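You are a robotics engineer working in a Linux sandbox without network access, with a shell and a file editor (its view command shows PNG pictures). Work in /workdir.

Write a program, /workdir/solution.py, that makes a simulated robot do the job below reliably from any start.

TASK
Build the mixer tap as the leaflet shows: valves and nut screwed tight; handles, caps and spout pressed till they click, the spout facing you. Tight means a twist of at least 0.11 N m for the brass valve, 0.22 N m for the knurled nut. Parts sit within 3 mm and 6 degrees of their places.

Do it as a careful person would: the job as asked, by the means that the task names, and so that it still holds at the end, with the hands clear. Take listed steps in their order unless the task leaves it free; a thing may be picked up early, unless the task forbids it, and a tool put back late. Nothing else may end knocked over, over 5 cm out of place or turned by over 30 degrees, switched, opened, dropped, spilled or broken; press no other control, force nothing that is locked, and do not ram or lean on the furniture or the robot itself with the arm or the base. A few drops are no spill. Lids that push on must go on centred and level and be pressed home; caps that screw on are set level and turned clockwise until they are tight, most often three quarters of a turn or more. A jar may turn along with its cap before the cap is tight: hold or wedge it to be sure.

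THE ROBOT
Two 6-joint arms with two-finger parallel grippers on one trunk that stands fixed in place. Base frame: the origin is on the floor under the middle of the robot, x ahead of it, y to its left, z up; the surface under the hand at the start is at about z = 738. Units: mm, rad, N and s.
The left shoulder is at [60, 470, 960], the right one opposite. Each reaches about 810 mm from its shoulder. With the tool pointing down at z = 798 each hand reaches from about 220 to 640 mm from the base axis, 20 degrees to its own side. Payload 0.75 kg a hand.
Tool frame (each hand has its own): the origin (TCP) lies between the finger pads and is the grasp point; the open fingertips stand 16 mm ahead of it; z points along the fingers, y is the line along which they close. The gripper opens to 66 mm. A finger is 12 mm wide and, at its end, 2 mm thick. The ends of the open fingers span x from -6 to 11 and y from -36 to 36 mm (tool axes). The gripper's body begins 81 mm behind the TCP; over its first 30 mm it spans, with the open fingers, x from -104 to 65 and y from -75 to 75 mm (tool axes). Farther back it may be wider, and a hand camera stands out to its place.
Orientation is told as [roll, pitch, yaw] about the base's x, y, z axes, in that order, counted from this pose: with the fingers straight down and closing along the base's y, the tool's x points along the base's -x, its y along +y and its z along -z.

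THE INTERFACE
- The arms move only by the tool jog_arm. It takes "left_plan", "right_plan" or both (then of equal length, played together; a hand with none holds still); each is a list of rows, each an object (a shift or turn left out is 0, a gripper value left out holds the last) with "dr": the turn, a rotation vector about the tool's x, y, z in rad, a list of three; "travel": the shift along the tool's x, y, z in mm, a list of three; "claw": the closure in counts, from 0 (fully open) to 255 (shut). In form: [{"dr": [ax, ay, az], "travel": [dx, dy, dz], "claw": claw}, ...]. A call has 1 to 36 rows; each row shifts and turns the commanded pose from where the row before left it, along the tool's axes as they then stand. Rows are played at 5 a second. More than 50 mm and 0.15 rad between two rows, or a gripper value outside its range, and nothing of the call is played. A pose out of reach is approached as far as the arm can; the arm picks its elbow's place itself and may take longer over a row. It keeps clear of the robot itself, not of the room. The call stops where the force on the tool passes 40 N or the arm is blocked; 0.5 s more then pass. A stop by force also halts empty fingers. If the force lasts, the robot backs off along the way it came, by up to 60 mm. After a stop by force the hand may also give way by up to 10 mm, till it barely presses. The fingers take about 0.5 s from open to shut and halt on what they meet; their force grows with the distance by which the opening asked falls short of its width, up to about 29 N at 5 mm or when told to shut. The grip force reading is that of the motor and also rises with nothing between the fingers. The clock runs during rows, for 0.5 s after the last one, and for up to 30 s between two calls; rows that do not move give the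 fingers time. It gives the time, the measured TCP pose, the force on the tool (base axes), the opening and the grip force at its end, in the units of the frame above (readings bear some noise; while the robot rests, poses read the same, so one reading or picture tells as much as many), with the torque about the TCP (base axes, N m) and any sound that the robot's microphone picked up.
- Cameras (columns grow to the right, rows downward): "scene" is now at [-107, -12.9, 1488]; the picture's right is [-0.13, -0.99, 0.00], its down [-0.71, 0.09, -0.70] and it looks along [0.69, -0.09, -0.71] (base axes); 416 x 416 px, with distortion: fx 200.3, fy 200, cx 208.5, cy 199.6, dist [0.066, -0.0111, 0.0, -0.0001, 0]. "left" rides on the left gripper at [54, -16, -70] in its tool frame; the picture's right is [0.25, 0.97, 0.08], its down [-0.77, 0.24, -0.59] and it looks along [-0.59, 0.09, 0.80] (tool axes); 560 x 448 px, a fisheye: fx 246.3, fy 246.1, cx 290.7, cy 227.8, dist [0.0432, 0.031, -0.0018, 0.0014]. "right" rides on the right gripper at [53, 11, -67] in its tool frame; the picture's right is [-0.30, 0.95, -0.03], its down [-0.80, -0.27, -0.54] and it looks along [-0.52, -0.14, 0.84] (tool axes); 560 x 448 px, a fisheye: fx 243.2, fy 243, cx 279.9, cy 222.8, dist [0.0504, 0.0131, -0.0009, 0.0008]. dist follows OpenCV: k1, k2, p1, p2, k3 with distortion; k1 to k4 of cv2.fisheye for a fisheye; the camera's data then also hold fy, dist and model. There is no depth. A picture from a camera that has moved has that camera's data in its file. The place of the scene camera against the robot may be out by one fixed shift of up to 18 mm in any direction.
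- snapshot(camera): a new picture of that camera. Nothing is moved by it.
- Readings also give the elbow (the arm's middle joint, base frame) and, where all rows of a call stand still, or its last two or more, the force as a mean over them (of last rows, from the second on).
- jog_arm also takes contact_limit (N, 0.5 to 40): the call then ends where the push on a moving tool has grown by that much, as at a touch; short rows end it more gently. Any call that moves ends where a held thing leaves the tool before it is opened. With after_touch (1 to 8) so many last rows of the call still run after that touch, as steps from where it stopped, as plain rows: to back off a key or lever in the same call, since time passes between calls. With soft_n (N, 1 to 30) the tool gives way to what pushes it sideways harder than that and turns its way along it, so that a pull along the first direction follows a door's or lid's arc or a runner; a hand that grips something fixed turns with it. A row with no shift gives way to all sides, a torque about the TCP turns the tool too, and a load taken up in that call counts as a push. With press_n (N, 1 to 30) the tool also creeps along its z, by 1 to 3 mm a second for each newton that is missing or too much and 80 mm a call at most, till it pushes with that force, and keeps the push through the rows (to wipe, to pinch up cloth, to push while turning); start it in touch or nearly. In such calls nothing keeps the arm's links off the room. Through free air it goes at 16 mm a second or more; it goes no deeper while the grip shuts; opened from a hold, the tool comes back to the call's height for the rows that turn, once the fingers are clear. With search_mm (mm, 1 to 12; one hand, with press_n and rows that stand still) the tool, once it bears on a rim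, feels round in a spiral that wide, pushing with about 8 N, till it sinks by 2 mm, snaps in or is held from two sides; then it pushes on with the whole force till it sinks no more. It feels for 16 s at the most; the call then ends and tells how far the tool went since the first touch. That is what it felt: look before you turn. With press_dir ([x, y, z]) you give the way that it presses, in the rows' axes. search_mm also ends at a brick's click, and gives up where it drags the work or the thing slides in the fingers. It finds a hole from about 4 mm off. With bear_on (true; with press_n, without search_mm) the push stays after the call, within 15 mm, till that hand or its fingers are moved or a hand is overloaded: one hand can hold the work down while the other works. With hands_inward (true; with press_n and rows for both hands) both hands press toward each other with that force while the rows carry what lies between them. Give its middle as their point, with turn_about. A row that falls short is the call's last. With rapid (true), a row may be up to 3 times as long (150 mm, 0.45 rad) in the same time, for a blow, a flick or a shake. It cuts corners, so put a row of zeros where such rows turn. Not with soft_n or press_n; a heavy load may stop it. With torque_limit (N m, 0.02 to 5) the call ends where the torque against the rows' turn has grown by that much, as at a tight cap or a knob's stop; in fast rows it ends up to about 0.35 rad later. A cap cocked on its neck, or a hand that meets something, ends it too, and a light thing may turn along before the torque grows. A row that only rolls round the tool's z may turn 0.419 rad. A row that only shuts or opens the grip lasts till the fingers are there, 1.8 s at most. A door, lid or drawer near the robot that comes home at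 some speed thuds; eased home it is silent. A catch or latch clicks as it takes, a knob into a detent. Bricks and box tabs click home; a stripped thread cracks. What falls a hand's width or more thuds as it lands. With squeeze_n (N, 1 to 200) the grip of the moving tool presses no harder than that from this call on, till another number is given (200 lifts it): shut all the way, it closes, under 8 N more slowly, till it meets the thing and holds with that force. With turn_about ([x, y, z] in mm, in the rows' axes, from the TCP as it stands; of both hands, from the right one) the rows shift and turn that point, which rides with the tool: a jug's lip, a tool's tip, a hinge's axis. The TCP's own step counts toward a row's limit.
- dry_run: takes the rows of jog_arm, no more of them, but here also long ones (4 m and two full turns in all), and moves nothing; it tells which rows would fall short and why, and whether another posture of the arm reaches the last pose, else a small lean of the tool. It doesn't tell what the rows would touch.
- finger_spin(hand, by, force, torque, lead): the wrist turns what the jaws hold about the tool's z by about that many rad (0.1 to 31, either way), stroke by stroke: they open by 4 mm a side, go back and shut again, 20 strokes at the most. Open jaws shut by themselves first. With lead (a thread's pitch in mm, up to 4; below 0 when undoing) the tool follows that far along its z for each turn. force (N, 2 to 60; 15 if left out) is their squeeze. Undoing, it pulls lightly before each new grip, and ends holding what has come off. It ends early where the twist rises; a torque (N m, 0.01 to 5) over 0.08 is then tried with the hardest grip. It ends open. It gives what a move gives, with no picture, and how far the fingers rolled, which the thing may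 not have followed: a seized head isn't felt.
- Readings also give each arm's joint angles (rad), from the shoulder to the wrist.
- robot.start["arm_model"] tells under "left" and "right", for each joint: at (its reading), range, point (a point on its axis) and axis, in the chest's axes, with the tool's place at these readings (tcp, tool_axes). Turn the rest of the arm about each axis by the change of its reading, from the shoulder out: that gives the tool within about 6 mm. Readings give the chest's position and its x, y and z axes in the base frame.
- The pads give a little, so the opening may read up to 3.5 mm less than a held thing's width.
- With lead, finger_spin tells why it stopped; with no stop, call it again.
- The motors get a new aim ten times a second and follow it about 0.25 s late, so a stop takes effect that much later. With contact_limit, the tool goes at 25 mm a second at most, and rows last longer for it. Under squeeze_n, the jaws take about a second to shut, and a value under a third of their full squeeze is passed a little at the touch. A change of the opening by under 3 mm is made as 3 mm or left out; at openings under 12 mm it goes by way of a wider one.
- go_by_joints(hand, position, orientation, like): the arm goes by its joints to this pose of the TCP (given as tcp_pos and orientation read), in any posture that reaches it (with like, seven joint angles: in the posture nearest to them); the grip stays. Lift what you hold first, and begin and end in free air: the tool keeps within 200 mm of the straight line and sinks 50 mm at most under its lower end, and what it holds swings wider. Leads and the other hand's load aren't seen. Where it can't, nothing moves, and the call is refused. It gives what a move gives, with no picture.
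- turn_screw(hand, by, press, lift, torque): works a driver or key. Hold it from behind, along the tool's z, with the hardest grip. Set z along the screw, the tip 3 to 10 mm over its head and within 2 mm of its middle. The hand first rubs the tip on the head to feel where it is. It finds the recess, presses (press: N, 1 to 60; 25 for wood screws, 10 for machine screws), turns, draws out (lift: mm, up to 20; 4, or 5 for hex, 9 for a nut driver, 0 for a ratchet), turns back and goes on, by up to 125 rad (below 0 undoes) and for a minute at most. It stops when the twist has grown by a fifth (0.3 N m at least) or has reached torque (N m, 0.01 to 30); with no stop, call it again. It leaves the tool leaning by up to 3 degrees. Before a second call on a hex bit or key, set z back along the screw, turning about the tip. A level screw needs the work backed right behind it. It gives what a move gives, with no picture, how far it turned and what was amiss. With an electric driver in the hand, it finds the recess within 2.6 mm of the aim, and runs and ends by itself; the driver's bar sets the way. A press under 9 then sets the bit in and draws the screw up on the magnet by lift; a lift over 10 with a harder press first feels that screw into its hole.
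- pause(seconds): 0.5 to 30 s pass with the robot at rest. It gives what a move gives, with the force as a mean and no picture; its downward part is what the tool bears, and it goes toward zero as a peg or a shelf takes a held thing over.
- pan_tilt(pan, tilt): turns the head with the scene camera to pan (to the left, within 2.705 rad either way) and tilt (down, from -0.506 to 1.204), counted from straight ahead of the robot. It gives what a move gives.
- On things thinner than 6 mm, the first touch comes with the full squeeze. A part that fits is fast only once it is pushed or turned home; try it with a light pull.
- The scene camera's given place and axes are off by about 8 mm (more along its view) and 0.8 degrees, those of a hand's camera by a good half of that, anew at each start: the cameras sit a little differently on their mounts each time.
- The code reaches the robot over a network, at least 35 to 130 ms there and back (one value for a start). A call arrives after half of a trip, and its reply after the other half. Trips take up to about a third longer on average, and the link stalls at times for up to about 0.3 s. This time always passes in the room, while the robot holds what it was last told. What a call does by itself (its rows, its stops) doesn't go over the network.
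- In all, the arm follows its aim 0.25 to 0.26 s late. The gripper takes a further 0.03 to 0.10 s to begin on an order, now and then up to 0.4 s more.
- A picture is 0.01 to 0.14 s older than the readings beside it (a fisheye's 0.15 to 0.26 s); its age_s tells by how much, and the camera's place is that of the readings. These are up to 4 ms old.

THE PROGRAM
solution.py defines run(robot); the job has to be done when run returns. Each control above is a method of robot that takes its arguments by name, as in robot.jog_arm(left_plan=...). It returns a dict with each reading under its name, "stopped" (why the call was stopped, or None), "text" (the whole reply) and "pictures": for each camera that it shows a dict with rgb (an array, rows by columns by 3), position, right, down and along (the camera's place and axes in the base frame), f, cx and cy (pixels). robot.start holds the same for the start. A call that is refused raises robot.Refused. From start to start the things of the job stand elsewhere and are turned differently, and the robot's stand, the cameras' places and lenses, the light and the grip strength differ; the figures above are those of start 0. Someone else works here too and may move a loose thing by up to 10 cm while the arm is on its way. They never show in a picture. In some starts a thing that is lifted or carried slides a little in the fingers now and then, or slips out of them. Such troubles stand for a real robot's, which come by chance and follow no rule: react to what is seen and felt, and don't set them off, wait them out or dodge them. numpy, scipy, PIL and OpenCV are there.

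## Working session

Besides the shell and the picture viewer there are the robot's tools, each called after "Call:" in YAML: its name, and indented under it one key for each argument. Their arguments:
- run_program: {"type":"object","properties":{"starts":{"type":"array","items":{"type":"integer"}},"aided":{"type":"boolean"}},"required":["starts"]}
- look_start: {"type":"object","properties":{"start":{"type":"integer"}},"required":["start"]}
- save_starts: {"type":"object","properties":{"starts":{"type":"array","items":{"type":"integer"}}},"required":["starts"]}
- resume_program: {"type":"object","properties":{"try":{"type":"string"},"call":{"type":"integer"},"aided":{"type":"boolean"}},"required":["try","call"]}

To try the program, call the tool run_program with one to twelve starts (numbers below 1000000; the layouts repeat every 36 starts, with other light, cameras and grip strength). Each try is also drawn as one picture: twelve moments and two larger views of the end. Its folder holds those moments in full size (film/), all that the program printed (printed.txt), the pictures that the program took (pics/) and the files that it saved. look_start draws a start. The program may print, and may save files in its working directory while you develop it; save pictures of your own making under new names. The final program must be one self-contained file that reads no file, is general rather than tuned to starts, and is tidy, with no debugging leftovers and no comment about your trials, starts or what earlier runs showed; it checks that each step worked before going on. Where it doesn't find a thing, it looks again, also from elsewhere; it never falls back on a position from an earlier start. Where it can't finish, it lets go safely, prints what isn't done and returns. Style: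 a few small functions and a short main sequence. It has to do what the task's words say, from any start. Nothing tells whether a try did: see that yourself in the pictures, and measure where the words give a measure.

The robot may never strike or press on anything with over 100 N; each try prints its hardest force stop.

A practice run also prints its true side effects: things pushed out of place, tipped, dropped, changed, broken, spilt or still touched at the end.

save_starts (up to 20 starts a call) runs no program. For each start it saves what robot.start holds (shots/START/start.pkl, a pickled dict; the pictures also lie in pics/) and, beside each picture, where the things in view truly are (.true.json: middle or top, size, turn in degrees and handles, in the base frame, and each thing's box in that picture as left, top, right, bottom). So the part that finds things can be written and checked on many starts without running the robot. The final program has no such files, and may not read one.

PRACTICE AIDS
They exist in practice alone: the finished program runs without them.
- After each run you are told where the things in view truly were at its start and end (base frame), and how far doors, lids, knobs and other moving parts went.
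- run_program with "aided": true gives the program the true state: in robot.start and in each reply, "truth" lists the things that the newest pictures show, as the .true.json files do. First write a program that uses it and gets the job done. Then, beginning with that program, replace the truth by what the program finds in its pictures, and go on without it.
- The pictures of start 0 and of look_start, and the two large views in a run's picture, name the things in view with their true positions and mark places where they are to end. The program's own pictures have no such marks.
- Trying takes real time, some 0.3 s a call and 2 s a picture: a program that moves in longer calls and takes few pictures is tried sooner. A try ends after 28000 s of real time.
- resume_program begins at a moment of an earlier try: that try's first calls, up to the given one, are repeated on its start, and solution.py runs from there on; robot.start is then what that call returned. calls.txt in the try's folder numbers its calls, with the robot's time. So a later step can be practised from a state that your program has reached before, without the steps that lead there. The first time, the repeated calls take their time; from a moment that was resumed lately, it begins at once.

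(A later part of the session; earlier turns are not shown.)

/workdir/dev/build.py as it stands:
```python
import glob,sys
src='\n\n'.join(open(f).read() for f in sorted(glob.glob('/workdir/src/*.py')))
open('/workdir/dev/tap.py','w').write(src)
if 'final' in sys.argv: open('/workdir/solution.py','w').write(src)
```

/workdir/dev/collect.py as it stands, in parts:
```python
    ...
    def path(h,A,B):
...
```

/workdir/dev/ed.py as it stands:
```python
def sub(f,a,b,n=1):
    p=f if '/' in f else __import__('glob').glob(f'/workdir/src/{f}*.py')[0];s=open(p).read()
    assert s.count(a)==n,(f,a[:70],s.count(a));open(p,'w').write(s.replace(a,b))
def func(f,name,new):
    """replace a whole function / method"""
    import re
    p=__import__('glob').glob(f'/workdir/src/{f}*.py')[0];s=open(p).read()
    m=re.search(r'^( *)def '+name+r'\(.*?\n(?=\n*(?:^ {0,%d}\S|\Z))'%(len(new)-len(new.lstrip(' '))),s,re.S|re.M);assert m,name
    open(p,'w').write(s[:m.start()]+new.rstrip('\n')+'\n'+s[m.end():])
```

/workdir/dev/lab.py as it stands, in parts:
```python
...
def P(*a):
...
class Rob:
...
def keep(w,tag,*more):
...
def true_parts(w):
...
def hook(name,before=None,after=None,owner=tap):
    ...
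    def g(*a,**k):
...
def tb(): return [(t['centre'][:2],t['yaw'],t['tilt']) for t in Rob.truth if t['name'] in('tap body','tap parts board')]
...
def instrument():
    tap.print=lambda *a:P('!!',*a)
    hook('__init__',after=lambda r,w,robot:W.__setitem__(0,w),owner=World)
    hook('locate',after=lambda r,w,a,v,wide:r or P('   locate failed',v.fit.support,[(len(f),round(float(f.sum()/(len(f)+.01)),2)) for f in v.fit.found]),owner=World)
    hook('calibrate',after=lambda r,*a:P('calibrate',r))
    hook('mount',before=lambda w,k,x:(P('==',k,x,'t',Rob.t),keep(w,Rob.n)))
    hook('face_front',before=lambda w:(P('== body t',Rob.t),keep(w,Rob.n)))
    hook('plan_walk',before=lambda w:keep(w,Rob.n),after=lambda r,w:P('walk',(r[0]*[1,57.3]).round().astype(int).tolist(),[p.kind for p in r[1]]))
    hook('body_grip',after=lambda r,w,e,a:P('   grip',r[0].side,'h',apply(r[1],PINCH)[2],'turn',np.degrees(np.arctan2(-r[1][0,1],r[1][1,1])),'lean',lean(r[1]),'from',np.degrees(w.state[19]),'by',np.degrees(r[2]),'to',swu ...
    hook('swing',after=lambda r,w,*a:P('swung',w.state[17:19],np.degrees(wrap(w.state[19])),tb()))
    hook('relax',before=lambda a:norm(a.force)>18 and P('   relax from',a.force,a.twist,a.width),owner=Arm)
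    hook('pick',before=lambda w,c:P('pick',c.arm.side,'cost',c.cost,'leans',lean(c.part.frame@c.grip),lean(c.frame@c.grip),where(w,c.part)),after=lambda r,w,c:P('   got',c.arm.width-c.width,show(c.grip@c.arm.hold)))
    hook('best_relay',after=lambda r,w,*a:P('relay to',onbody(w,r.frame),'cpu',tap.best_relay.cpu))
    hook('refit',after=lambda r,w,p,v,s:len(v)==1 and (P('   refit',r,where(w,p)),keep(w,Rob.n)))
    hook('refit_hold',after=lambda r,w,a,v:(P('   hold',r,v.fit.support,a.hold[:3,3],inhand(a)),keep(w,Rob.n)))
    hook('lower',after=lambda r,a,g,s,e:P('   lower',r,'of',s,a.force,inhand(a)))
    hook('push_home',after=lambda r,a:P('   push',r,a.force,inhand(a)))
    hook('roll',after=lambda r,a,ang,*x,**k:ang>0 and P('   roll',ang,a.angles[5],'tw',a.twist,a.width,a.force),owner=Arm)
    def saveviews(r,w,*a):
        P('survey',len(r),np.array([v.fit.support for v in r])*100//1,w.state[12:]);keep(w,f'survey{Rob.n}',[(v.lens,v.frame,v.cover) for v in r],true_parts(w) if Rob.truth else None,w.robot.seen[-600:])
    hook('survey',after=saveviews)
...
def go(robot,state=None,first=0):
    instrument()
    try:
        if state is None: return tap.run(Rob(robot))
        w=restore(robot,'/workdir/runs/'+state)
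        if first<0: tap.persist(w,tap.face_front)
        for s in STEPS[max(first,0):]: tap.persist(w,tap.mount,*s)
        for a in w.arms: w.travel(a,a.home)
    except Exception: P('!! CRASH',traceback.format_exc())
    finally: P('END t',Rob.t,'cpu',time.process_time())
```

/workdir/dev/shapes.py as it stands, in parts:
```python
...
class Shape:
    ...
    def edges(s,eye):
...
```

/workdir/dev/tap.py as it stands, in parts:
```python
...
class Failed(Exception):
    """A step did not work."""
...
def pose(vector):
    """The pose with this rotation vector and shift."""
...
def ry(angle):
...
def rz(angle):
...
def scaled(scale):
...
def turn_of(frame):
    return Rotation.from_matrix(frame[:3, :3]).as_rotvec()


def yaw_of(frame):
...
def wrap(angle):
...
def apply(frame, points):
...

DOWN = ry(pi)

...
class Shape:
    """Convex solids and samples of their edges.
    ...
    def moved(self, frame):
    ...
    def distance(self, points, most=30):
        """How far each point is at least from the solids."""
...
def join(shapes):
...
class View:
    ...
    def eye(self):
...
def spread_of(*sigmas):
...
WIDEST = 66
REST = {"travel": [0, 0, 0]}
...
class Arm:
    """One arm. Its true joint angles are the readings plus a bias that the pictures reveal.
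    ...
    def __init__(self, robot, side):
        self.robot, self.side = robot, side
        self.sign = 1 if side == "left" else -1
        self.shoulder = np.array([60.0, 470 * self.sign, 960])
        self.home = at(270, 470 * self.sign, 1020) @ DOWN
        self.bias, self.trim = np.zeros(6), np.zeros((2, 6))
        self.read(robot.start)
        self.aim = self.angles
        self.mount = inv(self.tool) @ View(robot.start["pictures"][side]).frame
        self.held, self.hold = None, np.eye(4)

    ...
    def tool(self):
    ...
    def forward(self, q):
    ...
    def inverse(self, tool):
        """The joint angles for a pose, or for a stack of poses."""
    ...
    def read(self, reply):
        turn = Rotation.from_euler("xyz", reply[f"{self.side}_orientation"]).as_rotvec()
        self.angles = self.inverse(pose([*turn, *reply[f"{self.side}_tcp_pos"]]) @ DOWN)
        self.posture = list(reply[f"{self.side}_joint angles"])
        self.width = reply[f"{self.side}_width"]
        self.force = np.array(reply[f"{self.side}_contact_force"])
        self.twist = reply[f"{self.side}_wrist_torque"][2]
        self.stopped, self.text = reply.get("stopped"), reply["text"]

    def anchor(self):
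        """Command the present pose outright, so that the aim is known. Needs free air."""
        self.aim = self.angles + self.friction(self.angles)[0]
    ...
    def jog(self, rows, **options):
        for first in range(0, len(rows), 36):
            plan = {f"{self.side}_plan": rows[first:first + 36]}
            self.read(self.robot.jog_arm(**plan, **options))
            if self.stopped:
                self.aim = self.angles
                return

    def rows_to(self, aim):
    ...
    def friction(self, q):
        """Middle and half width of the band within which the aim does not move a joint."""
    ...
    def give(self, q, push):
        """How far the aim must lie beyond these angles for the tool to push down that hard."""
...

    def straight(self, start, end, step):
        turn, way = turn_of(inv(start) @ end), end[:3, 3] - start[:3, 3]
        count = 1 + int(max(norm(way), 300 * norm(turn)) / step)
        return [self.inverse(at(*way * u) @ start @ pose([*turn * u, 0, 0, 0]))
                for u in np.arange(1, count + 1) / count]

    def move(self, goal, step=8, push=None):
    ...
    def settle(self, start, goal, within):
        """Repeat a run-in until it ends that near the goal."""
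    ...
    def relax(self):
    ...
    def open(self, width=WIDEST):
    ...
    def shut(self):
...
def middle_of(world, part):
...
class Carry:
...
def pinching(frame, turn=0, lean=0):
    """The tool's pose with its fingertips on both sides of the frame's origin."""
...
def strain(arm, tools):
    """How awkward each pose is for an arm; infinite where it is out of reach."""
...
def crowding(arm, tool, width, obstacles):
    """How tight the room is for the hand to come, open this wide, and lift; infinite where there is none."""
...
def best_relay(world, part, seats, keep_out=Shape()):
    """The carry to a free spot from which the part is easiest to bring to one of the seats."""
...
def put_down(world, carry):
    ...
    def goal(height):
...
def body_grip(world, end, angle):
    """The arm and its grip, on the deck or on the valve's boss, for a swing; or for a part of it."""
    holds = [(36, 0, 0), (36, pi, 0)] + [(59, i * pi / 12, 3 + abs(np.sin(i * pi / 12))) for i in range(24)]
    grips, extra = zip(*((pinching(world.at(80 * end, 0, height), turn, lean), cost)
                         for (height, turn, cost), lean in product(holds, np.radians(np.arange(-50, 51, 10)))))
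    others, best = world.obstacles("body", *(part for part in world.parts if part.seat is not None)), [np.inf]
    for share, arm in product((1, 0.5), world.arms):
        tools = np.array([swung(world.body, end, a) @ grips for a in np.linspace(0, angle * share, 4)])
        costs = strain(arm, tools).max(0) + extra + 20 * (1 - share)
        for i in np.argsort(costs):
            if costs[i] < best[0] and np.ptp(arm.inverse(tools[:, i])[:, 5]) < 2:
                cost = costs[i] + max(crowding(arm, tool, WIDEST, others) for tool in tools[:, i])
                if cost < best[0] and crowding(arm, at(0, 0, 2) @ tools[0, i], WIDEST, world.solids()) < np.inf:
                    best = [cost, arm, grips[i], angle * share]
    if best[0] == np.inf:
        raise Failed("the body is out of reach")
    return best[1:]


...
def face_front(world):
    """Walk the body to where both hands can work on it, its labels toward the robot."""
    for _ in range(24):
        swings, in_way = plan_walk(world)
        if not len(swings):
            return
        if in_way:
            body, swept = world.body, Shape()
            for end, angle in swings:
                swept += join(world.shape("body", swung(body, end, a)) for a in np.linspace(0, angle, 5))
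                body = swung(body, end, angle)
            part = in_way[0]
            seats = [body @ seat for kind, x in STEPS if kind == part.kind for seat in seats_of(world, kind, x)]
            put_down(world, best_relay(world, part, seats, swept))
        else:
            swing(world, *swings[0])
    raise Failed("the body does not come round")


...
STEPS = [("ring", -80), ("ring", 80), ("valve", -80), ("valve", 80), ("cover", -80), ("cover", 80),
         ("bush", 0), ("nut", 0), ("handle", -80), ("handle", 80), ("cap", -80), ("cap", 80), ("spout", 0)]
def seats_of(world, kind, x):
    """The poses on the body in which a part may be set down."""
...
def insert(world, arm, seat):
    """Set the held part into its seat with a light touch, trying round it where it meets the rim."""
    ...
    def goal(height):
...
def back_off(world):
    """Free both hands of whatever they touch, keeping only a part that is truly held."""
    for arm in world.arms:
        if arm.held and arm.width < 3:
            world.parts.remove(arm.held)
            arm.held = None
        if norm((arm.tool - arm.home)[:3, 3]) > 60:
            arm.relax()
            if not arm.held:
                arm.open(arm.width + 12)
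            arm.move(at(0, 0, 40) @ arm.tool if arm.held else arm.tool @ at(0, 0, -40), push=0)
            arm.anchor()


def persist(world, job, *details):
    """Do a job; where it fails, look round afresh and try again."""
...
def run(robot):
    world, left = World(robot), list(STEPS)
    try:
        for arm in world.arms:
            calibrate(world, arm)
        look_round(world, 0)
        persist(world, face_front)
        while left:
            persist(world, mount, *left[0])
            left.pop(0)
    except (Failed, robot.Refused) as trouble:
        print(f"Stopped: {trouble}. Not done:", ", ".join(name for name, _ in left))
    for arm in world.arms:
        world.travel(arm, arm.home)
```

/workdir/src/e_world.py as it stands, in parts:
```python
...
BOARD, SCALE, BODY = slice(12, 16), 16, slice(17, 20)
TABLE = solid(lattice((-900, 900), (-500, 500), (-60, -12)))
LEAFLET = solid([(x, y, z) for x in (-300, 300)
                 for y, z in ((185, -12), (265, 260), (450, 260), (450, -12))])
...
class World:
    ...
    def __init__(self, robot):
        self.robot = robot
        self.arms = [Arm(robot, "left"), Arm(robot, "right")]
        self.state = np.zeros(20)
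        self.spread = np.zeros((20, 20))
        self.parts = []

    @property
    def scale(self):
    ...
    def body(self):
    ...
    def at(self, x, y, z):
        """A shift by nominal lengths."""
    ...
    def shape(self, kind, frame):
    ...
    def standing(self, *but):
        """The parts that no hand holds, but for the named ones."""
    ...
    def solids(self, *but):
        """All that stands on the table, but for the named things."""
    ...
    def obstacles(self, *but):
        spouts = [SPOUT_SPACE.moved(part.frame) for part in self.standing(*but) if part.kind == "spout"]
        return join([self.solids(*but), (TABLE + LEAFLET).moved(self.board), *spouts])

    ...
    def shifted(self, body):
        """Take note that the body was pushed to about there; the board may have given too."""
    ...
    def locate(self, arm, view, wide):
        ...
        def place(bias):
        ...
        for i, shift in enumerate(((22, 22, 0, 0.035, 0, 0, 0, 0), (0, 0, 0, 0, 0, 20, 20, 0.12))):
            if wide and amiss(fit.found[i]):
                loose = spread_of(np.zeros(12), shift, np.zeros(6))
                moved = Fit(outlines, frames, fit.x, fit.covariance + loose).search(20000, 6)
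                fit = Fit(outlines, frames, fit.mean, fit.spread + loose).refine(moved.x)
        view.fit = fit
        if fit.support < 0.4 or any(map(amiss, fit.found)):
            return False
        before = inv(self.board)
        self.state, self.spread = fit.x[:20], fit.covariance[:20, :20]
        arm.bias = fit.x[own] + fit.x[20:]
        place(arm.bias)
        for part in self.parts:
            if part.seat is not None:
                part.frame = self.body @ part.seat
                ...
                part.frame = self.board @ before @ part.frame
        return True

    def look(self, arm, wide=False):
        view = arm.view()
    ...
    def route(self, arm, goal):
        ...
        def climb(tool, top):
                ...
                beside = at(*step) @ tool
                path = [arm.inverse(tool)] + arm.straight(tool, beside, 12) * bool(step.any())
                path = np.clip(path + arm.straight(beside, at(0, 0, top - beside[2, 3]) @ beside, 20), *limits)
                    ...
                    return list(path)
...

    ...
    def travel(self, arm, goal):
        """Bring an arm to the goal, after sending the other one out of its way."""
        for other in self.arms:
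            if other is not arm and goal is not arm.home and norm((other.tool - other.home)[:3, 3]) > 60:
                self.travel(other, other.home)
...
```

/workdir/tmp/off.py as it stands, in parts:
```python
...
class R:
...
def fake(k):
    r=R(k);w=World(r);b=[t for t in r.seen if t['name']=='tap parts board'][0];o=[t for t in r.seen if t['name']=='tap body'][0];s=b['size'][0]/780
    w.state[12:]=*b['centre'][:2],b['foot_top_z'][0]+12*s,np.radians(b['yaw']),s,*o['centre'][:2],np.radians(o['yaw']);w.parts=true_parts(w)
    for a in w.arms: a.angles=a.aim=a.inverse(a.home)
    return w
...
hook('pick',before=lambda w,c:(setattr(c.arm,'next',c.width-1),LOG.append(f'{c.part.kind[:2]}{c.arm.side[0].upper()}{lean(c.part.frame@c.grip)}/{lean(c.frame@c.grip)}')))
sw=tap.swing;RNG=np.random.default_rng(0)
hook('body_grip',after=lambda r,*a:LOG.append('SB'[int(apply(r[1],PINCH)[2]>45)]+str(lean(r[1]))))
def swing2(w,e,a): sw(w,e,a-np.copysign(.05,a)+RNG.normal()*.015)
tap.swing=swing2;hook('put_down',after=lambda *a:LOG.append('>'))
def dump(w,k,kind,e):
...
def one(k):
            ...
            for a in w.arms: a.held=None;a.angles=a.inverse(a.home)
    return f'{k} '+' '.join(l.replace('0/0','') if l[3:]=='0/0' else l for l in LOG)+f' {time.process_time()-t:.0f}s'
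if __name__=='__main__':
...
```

View /workdir/tmp/m.png

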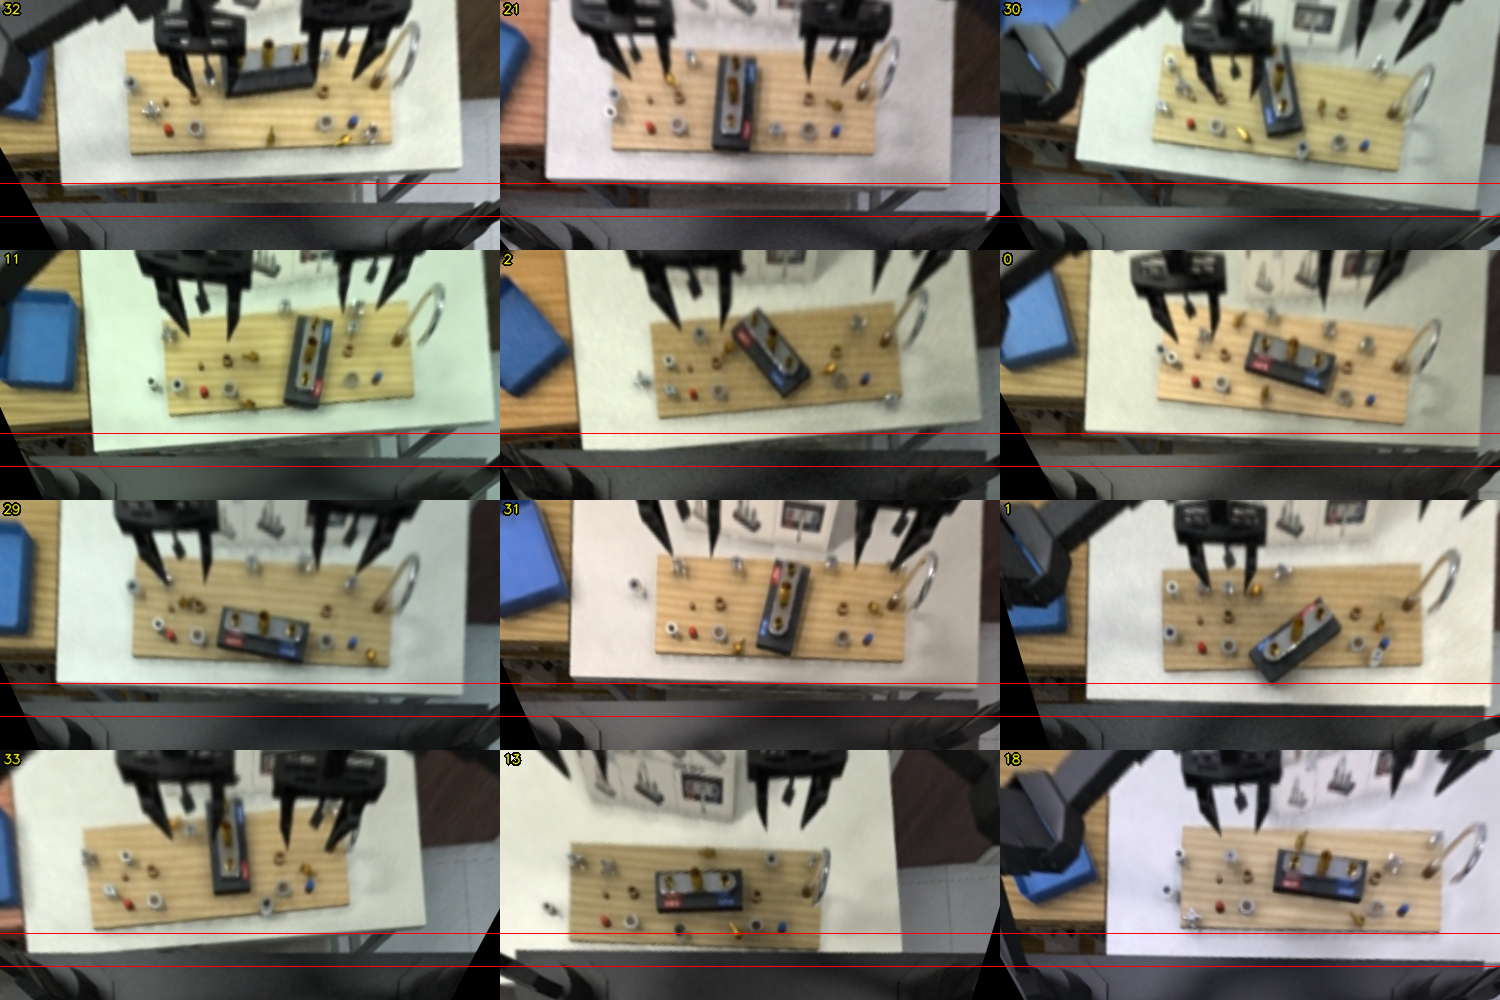

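```bash
cd /workdir && export OMP_NUM_THREADS=1 OPENBLAS_NUM_THREADS=1 && cp src/h_body.py tmp/h_body_walk.py && cat > src/h_body.py <<'E'
# ---------------------------------------------------------------- bringing the work within reach

def take_hold(world, arm, tool, opening):
    """Bring the open fingers round something on the board; tool() tells where by the latest picture."""
    arm.open(opening)
    world.travel(arm, tool() @ at(0, 0, -75))
    if not world.look(arm).located:
        raise Failed("the board is not where it was")
    arm.settle(tool() @ at(0, 0, -45), tool() @ at(0, 0, -28), 2)
    arm.move(tool(), 5)


def let_go(world, arms):
    for arm in arms:
        arm.relax()
    for arm in arms:
        arm.open(arm.width + 14)
        arm.move(arm.tool @ at(0, 0, -75))
        arm.anchor()
        arm.open()
        arm.busy = False
    if not any([world.look(arm, wide=True).located for arm in arms]):
        raise Failed("the board is not where it was")


def best_grip(arm, frames, grips, width, obstacles):
    """The cost and the best of these grips on something that is to go through the frames."""
    tools = np.array([frame @ grips for frame in frames])
    costs, best = strain(arm, tools).max(0), (np.inf, None)
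    for i in np.argsort(costs):
        if costs[i] < best[0] - 0.2 and np.abs(np.diff(arm.inverse(tools[:, i]), axis=0)).max() < 2:
            cost = (costs[i] + crowding(arm, tools[0, i], width, obstacles)
                    + max(crowding(arm, tool, width, Shape()) for tool in tools[::-4, i]))
            best = (cost, grips[i]) if cost < best[0] else best
    return best


def set_aside(world, part, body, keep_out):
    seats = [body @ seat for kind, x in STEPS if kind == part.kind for seat in seats_of(world, kind, x)]
    put_down(world, best_relay(world, part, seats, keep_out))


def slide_board(world, goal):
    """Slide the board over the table, each hand holding one of its pegs."""
    frames = [between(world.board, goal, u) for u in np.linspace(0, 1, 21)]
    for part in world.standing():
        points = world.shape(part.kind, part.frame).edges[:, 0]
        if points[:, 2].min() < goal[2, 3] - 4 and min(world.shape("board", f).distance(points).min() for f in frames) < 15:
            set_aside(world, part, world.body, Shape())
    for arm in world.arms:
        options = []
        for x, y, width in ((270, -95, 38), (190, 0, 45)):
            grips = np.array([pinching(world.at(-arm.sign * x, y, 9), i * pi / 12, lean)
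                              for i in range(24) for lean in np.radians(np.arange(-40, 41, 10))])
            options.append((*best_grip(arm, frames, grips, width, world.obstacles()), width))
        cost, grip, width = min(options, key=lambda option: option[0])
        if cost == np.inf:
            raise Failed("no peg of the board is free")
        take_hold(world, arm, lambda: world.board @ grip, width)
        arm.busy = True
    for arm in world.arms:
        arm.shut()
    holds = [inv(world.board) @ arm.tool for arm in world.arms]
    frames = [between(world.board, goal, u) for u in np.linspace(0, 1, 21)]
    reply = world.robot.jog_arm(**{f"{arm.side}_plan": arm.rows_along(arm.inverse(frames @ hold), 0)
                                   for arm, hold in zip(world.arms, holds)})
    for arm in world.arms:
        arm.read(reply)
    (a, b), (c, d) = [hold[:3, 3] for hold in holds], [arm.tool[:3, 3] for arm in world.arms]
    yaw = np.arctan2(*(d - c)[1::-1]) - np.arctan2(*(b - a)[1::-1])
    board = at(*(c + d) / 2) @ rz(yaw) @ at(*(a + b) / -2)
    world.shifted(board, board @ inv(world.board) @ world.body)
    let_go(world, world.arms)


def reach_to(world, points):
    """How far each point is from each shoulder, seen from above."""
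    return np.array([norm((points - arm.shoulder)[..., :2], axis=-1) for arm in world.arms])


def bring_near(world, to_lift):
    """Slide the board to where one hand can lift the body, or to where both can work on it."""
    def flaw(board):
        reach = reach_to(world, apply(board @ inv(world.board) @ world.body, [(-80, 0, 0), (0, 0, 0), (80, 0, 0)]))
        front = apply(board @ scaled(world.scale), [(-390, -150, 0), (390, -150, 0)])[:, 0].min()
        cost = max(0, 225 - front) / 3 + norm((board - world.board)[:2, 3]) / 100
        if to_lift:
            return cost + max(0, reach[:, 1].min() - 470) / 10
        return cost + max(0, reach.min(0).max() - 540) / 8 + (reach[:, 1] - 610).clip(0).sum() / 35

    best = min((world.berth @ at(x, y, 0) for x in range(-150, 151, 10) for y in range(-100, 1, 10)), key=flaw)
    if flaw(world.board) > flaw(best) + 1.5:
        slide_board(world, best)


def plan_turn(world, angle):
    """The poses through which the body is carried to turn it, and the loose parts in its way."""
    def gaps(frames, things):
        middles, radii = map(np.array, zip(*things))
        local = np.einsum("fij,tj->fti", inv(frames), np.c_[middles, np.ones(len(middles))])[..., :2]
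        return norm((np.abs(local) - np.multiply((130, 55), world.scale)).clip(0), axis=2).min(0) - radii

    loose = [part for part in world.standing() if part.seat is None]
    parts = [(middle_of(world, part), 28 if part.kind in ("handle", "valve") else 22) for part in loose]
    pegs = [piece[1:] for piece in world.shape("board", world.board).solids[1:]]
    room, near = (np.minimum(9, gaps([world.body], things) - 1) for things in (pegs, parts))
    even, best = np.linspace(0, 1, 33), (np.inf, None, None)
    early, late = (3 * even).clip(0, 1), (1.5 * even - 0.5).clip(0, 1)
    orders = (early, late), (even, even), (1 - early[::-1], 1 - late[::-1])
    for x, y, (shifts, turns) in product(range(-30, 31, 10), range(-70, 71, 10), orders):
        way = apply(world.board, (x, y, 0)) - world.body[:3, 3]
        frames = np.array([at(*way * s) @ world.body @ rz(angle * t) for s, t in zip(shifts, turns)])
        clear, struck = gaps(frames, pegs), gaps(frames, parts) < near
        cost = (2.5 * struck.sum() + 3 * (room - clear).clip(0).sum() + max(0, 18 - clear.min()) / 6 + norm(way) / 50
                + y / 80 + max(0, reach_to(world, frames[-1, :3, 3]).min() - 500) / 15
                + max(0, 335 - frames[-1, 0, 3]) / 5)
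        if cost < best[0]:
            best = cost, frames, [part for part, hit in zip(loose, struck) if hit]
    return best[1:]


def carry_body(world, frames):
    """Take the body by its middle and carry it through these poses, just clear of the board."""
    grips = np.array([pinching(world.at(0, 0, 33), turn, lean) for turn in (0, pi) for lean in (0, -0.2, 0.2)])
    cost, grip, arm = min(((*best_grip(arm, frames, grips, WIDEST, world.obstacles()), arm) for arm in world.arms),
                          key=lambda option: option[0] + norm(frames[0, :3, 3] - option[2].shoulder) / 20)
    if cost == np.inf:
        raise Failed("the body is out of reach")
    moves = inv(world.body) @ frames
    take_hold(world, arm, lambda: world.body @ grip, WIDEST)
    arm.shut()
    start, grip, lag = arm.tool, inv(world.body) @ arm.tool, np.zeros(2)
    for pull in (10, 14, 16, 18, 20, 22):
        arm.move(at(0, 0, 7) @ start, push=-pull)
        if arm.stopped or arm.tool[2, 3] > start[2, 3] + 5:
            break
    for leg in np.array_split(world.body @ moves @ grip, 6):
        if not arm.stopped:
            arm.follow(arm.inverse(at(*lag, 7) @ leg), push=-pull)
            lag = (lag + 0.6 * (leg[-1] - arm.tool)[:2, 3]).clip(-15, 15)
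    arm.move(at(0, 0, start[2, 3] - arm.tool[2, 3]) @ arm.tool, 2, push=-8 * (not arm.stopped))
    world.shifted(world.board, arm.tool @ inv(grip))
    let_go(world, [arm])


def face_front(world):
    """Turn the body till its labels face the robot, and bring it to where both hands can work on it."""
    for _ in range(10):
        angle = wrap(-pi / 2 - yaw_of(world.body) + yaw_of(world.board) - yaw_of(world.berth))
        bring_near(world, to_lift=abs(angle) > 0.09)
        if abs(angle) <= 0.09:
            return
        frames, in_way = plan_turn(world, np.clip(angle, -2.4, 2.4))
        if in_way:
            set_aside(world, in_way[0], frames[-1], join(world.shape("body", frame) for frame in frames[::2]))
        else:
            carry_body(world, frames)
    raise Failed("the body does not come round")


def put_back(world):
    """Slide the board back to where it lay."""
    for _ in range(3):
        if norm((world.board - world.berth)[:2, 3]) < 20:
            return
        slide_board(world, world.berth)
    raise Failed("the board does not go back")
E
cat > tmp/e.py <<'E'
import sys;sys.path.insert(0,'dev')
from ed import *
sub('a','''DOWN = ry(pi)''','''def between(start, end, share):
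    """The pose that lies this share of the straight way from start to end."""
    return at(*(end - start)[:3, 3] * share) @ start @ pose([*turn_of(inv(start) @ end) * share, 0, 0, 0])


DOWN = ry(pi)''')
func('d','straight','''    def straight(self, start, end, step):
        count = 1 + int(max(norm((end - start)[:3, 3]), 300 * norm(turn_of(inv(start) @ end))) / step)
        return [self.inverse(between(start, end, (i + 1) / count)) for i in range(count)]
''')
sub('a','Rotation.from_matrix(frame[:3, :3]).as_rotvec()','Rotation.from_matrix(frame[:3, :3]).as_rotvec()')
func('d','follow','''    def rows_along(self, path, push):
        """Rows that lead through these joint angles, and come to rest."""
        last, rows = self.joints, []
        middle, band = self.friction(last)
        self.lead = ((self.aim - self.angles - middle) / band).clip(-1, 1)
        for q in path:
            middle, band = self.friction(q)
            self.lead, last = (self.lead + (q - last) / 0.001).clip(-1, 1), q
            rows += self.rows_to(q - self.bias + middle + self.lead * band + self.give(q, push))
        return rows + [REST] * 2

    def follow(self, path, push=None):
        """Go through these joint angles. With no push given, the way is free: learn from the miss."""
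        self.jog(self.rows_along(path, push or 0))
        if push is None:
            if self.stopped:
                raise Failed("the arm met something")
            miss = (path[-1] - self.joints).clip(-0.008, 0.008) * (np.abs(self.lead) > 0.9)
            self.trim += 0.3 * miss, np.maximum(0.15 * miss * self.lead, 0.001 - self.friction(path[-1])[1])
''')
sub('d','''            if self.stopped:
                self.aim = self.angles
                return
''','''            if self.stopped:
                return
''')
sub('d','''reply.get("stopped"), reply["text"]
''','''reply.get("stopped"), reply["text"]
        if self.stopped:
            self.aim = self.angles
''')
sub('d','self.bias, self.trim = np.zeros(6), np.zeros((2, 6))','self.bias, self.trim, self.lead = np.zeros(6), np.zeros((2, 6)), np.zeros(6)')
sub('d','self.held, self.hold = None, np.eye(4)','self.held, self.hold, self.busy = None, np.eye(4), False')
sub('e','''        self.parts = []
''','''        self.parts = []
        self.berth = None
''')
sub('e','(TABLE + LEAFLET).moved(self.board)','(TABLE + LEAFLET).moved(self.board if self.berth is None else self.berth)')
func('e','shifted','''    def shifted(self, board, body):
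        """Take note that the board and the body were moved to about there."""
        state = self.state.copy()
        state[[12, 13, 15]], state[BODY] = [(*frame[:2, 3], yaw_of(frame)) for frame in (board, body)]
        self.adopt(state, self.spread + spread_of(np.zeros(12), 3, 3, 0, 0.01, 0, 4, 4, 0.04))

    def adopt(self, state, spread):
        """Take on a new estimate; the parts on the board and on the body go along."""
        before = inv(self.board)
        self.state, self.spread = state, spread
        for part in self.parts:
            if part.seat is not None:
                part.frame = self.body @ part.seat
            elif (np.abs(apply(before, middle_of(self, part))[:2]) < np.multiply((390, 150), self.scale)).all():
                part.frame = self.board @ before @ part.frame
''')
s=open('src/e_world.py').read();a=s.index('        before = inv(self.board)\n        self.state, self.spread = fit.x');b=s.index('        return True\n\n    def look')
open('src/e_world.py','w').write(s[:a]+'''        self.adopt(fit.x[:20], fit.covariance[:20, :20])
        arm.bias = fit.x[own] + fit.x[20:]
        place(arm.bias)
'''+s[b:])
sub('e','if other is not arm and goal is not arm.home and norm(','if other is not arm and goal is not arm.home and not other.busy and norm(')
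sub('i','''        persist(world, face_front)
''','''        world.berth = world.board
        persist(world, face_front)
''')
sub('i','''            left.pop(0)
''','''            left.pop(0)
        persist(world, put_back)
''')
sub('i','''            arm.held = None
        if norm''','''            arm.held = None
        arm.busy = False
        if norm''')
s=open('dev/lab.py').read();a=s.index("    hook('plan_walk'");b=s.index("    hook('relax'")
open('dev/lab.py','w').write(s[:a]+'''    est=lambda w:(w.state[17:19],np.degrees(wrap(w.state[19])),w.state[12:14],np.degrees(wrap(w.state[15])),tb())
    hook('plan_turn',before=lambda w,a:keep(w,Rob.n),after=lambda r,w,a:P('turn',np.degrees(a),'from',(inv(w.board)@w.body)[:2,3],'to',(inv(w.board)@r[0][-1])[:2,3],r[0][-1][:2,3],[p.kind for p in r[1]]))
    hook('slide_board',before=lambda w,g:P('slide by',(g-w.board)[:2,3],'to',g[:2,3]),after=lambda r,w,g:P('slid',*est(w)))
    hook('carry_body',after=lambda r,w,*a:P('carried',*est(w)))
    hook('follow',after=lambda r,a,path,push=None:push and push<0 and P('   pull',push,a.force,a.twist,a.width,(a.tool-a.forward(path[-1]))[:3,3]),owner=Arm)
'''+s[b:])
sub('dev/lab.py',"        for a in w.arms: w.travel(a,a.home)\n","        tap.persist(w,tap.put_back)\n        for a in w.arms: w.travel(a,a.home)\n")
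s=open('tmp/off.py').read();a=s.index("sw=tap.swing");b=s.index("hook('put_down'")
open('tmp/off.py','w').write(s[:a]+'''def ra(a,path,push): follow(a,path)
Arm.rows_along=ra;R.jog_arm=lambda *a,**k:None;rd=Arm.read;Arm.read=lambda a,r:r and rd(a,r)
hook('slide_board',after=lambda r,w,g:LOG.append(f'SL{(inv(w.berth)@g)[:2,3].round().astype(int).tolist()}'.replace(' ','')));hook('carry_body',before=lambda w,f:LOG.append(f'T{np.degrees(yaw_of(inv(f[0])@f[-1])):.0f}m{norm((f[0]-f[-1])[:2,3]):.0f}r{reach_to(w,f[:,:3,3]).min(0).max():.0f}'))
'''+s[b:])
sub('tmp/off.py',"w.parts=true_parts(w)\n","w.parts=true_parts(w);w.berth=w.board\n")
sub('tmp/off.py',"    return f'{k} '","    try: tap.put_back(w)\n    except Failed as e: LOG.append(f'FAIL({e})');dump(w,k,'back',e)\n    return f'{k} '")
E
python tmp/e.py && python dev/build.py && timeout 575 python tmp/off.py 1 3 9 14 17 21 24 27 30 32 33 35 | sed -E 's/ (ri|ca)[LR][0-9\/]*//g'
```

```text
1 T138m15r482 SL[-80,-50] yaw-94 vaL30/60 vaR10/10 > vaR40/50 coL coR buL10/10 nuL10/10 haL haR30/30 spR3/0 SL[0,0] 37s
3 vaR10/10 > coL10/10 > T100m114r500 SL[-60,0] yaw-90 vaR30/60 vaL > vaL40/50 coL10/10 coL30/30 buL20/20 nuL20/20 haL haR30/30 spR13/10 SL[0,0] 69s
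9 nuL9/10 > vaR9/0 > buL > coL10/10 > SL[140,-90] vaR > T138m31r489 T22m0r489 yaw-90 vaR50/40 vaR > vaR50/40 coR10/10 coR10/10 buR nuR haR20/20 haR10/10 spR3/0 SL[0,0] 107s
14 SL[-150,-80] T-96m4r474 yaw-90 vaL30/60 vaL30/60 coL coL buL nuL haL haR30/30 spL41/40 SL[0,0] 19s
17 haL > coL10/20 > SL[-150,-90] haL > T-138m11r482 T-15m0r482 yaw-90 vaL40/50 vaR10/10 FAIL(valve ay for the arm @[246. -37.] d557) coL coL30/30 buL nuL haL haL spL41/40 SL[0,0] 60s
21 SL[-100,-100] T-86m22r491 yaw-90 vaL30/60 vaR20/20 > vaR40/50 coL coL buL nuL haL haR30/30 spR51/50 SL[0,0] 22s
24 SL[-110,-70] nuL10/10 > T80m93r491 yaw-90 vaL30/60 vaR > vaL40/50 coL coR10/10 buL nuL haL haR spR29/30 SL[0,0] 40s
27 haL7/0 > SL[80,-60] T16m18r482 yaw-90 vaR40/50 vaR30/60 coR coR10/10 buL40/40 nuL40/40 haR haR spR3/0 SL[0,0] 16s
30 SL[140,-80] vaR > T79m8r468 yaw-90 vaR30/60 vaR30/60 coR10/10 coR30/30 buR50/50 nuR haR haR30/30 spR3/0 SL[0,0] 31s
32 SL[150,-100] coR10/10 > T138m5r499 T35m0r499 yaw-90 vaR50/40 vaR30/60 coR coR buR20/20 nuL20/20 > nuR haR30/30 haR50/50 spR7/10 FAIL(no free way for the arm) 19s
33 SL[-140,-50] T-95m55r469 SL[-40,-60] yaw-90 vaL > vaL50/40 vaR20/20 > vaL40/50 coL coL buL nuL haL haR20/20 spR51/50 SL[0,0] 58s
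35 SL[60,0] T94m28r477 yaw-90 vaL40/50 vaR > vaR50/40 coR coR20/20 buL20/20 nuL20/20 haL10/10 haR spR3/0 SL[0,0] 29s
```

```bash
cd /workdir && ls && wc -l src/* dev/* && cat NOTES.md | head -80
```

```text
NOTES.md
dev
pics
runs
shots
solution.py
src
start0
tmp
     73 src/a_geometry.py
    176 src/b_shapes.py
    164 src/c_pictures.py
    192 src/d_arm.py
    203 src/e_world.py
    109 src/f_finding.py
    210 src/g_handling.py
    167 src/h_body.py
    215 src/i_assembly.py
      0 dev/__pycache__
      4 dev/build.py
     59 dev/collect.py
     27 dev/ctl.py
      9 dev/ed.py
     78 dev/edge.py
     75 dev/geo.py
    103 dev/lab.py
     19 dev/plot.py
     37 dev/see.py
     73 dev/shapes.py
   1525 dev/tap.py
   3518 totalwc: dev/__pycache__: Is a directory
```

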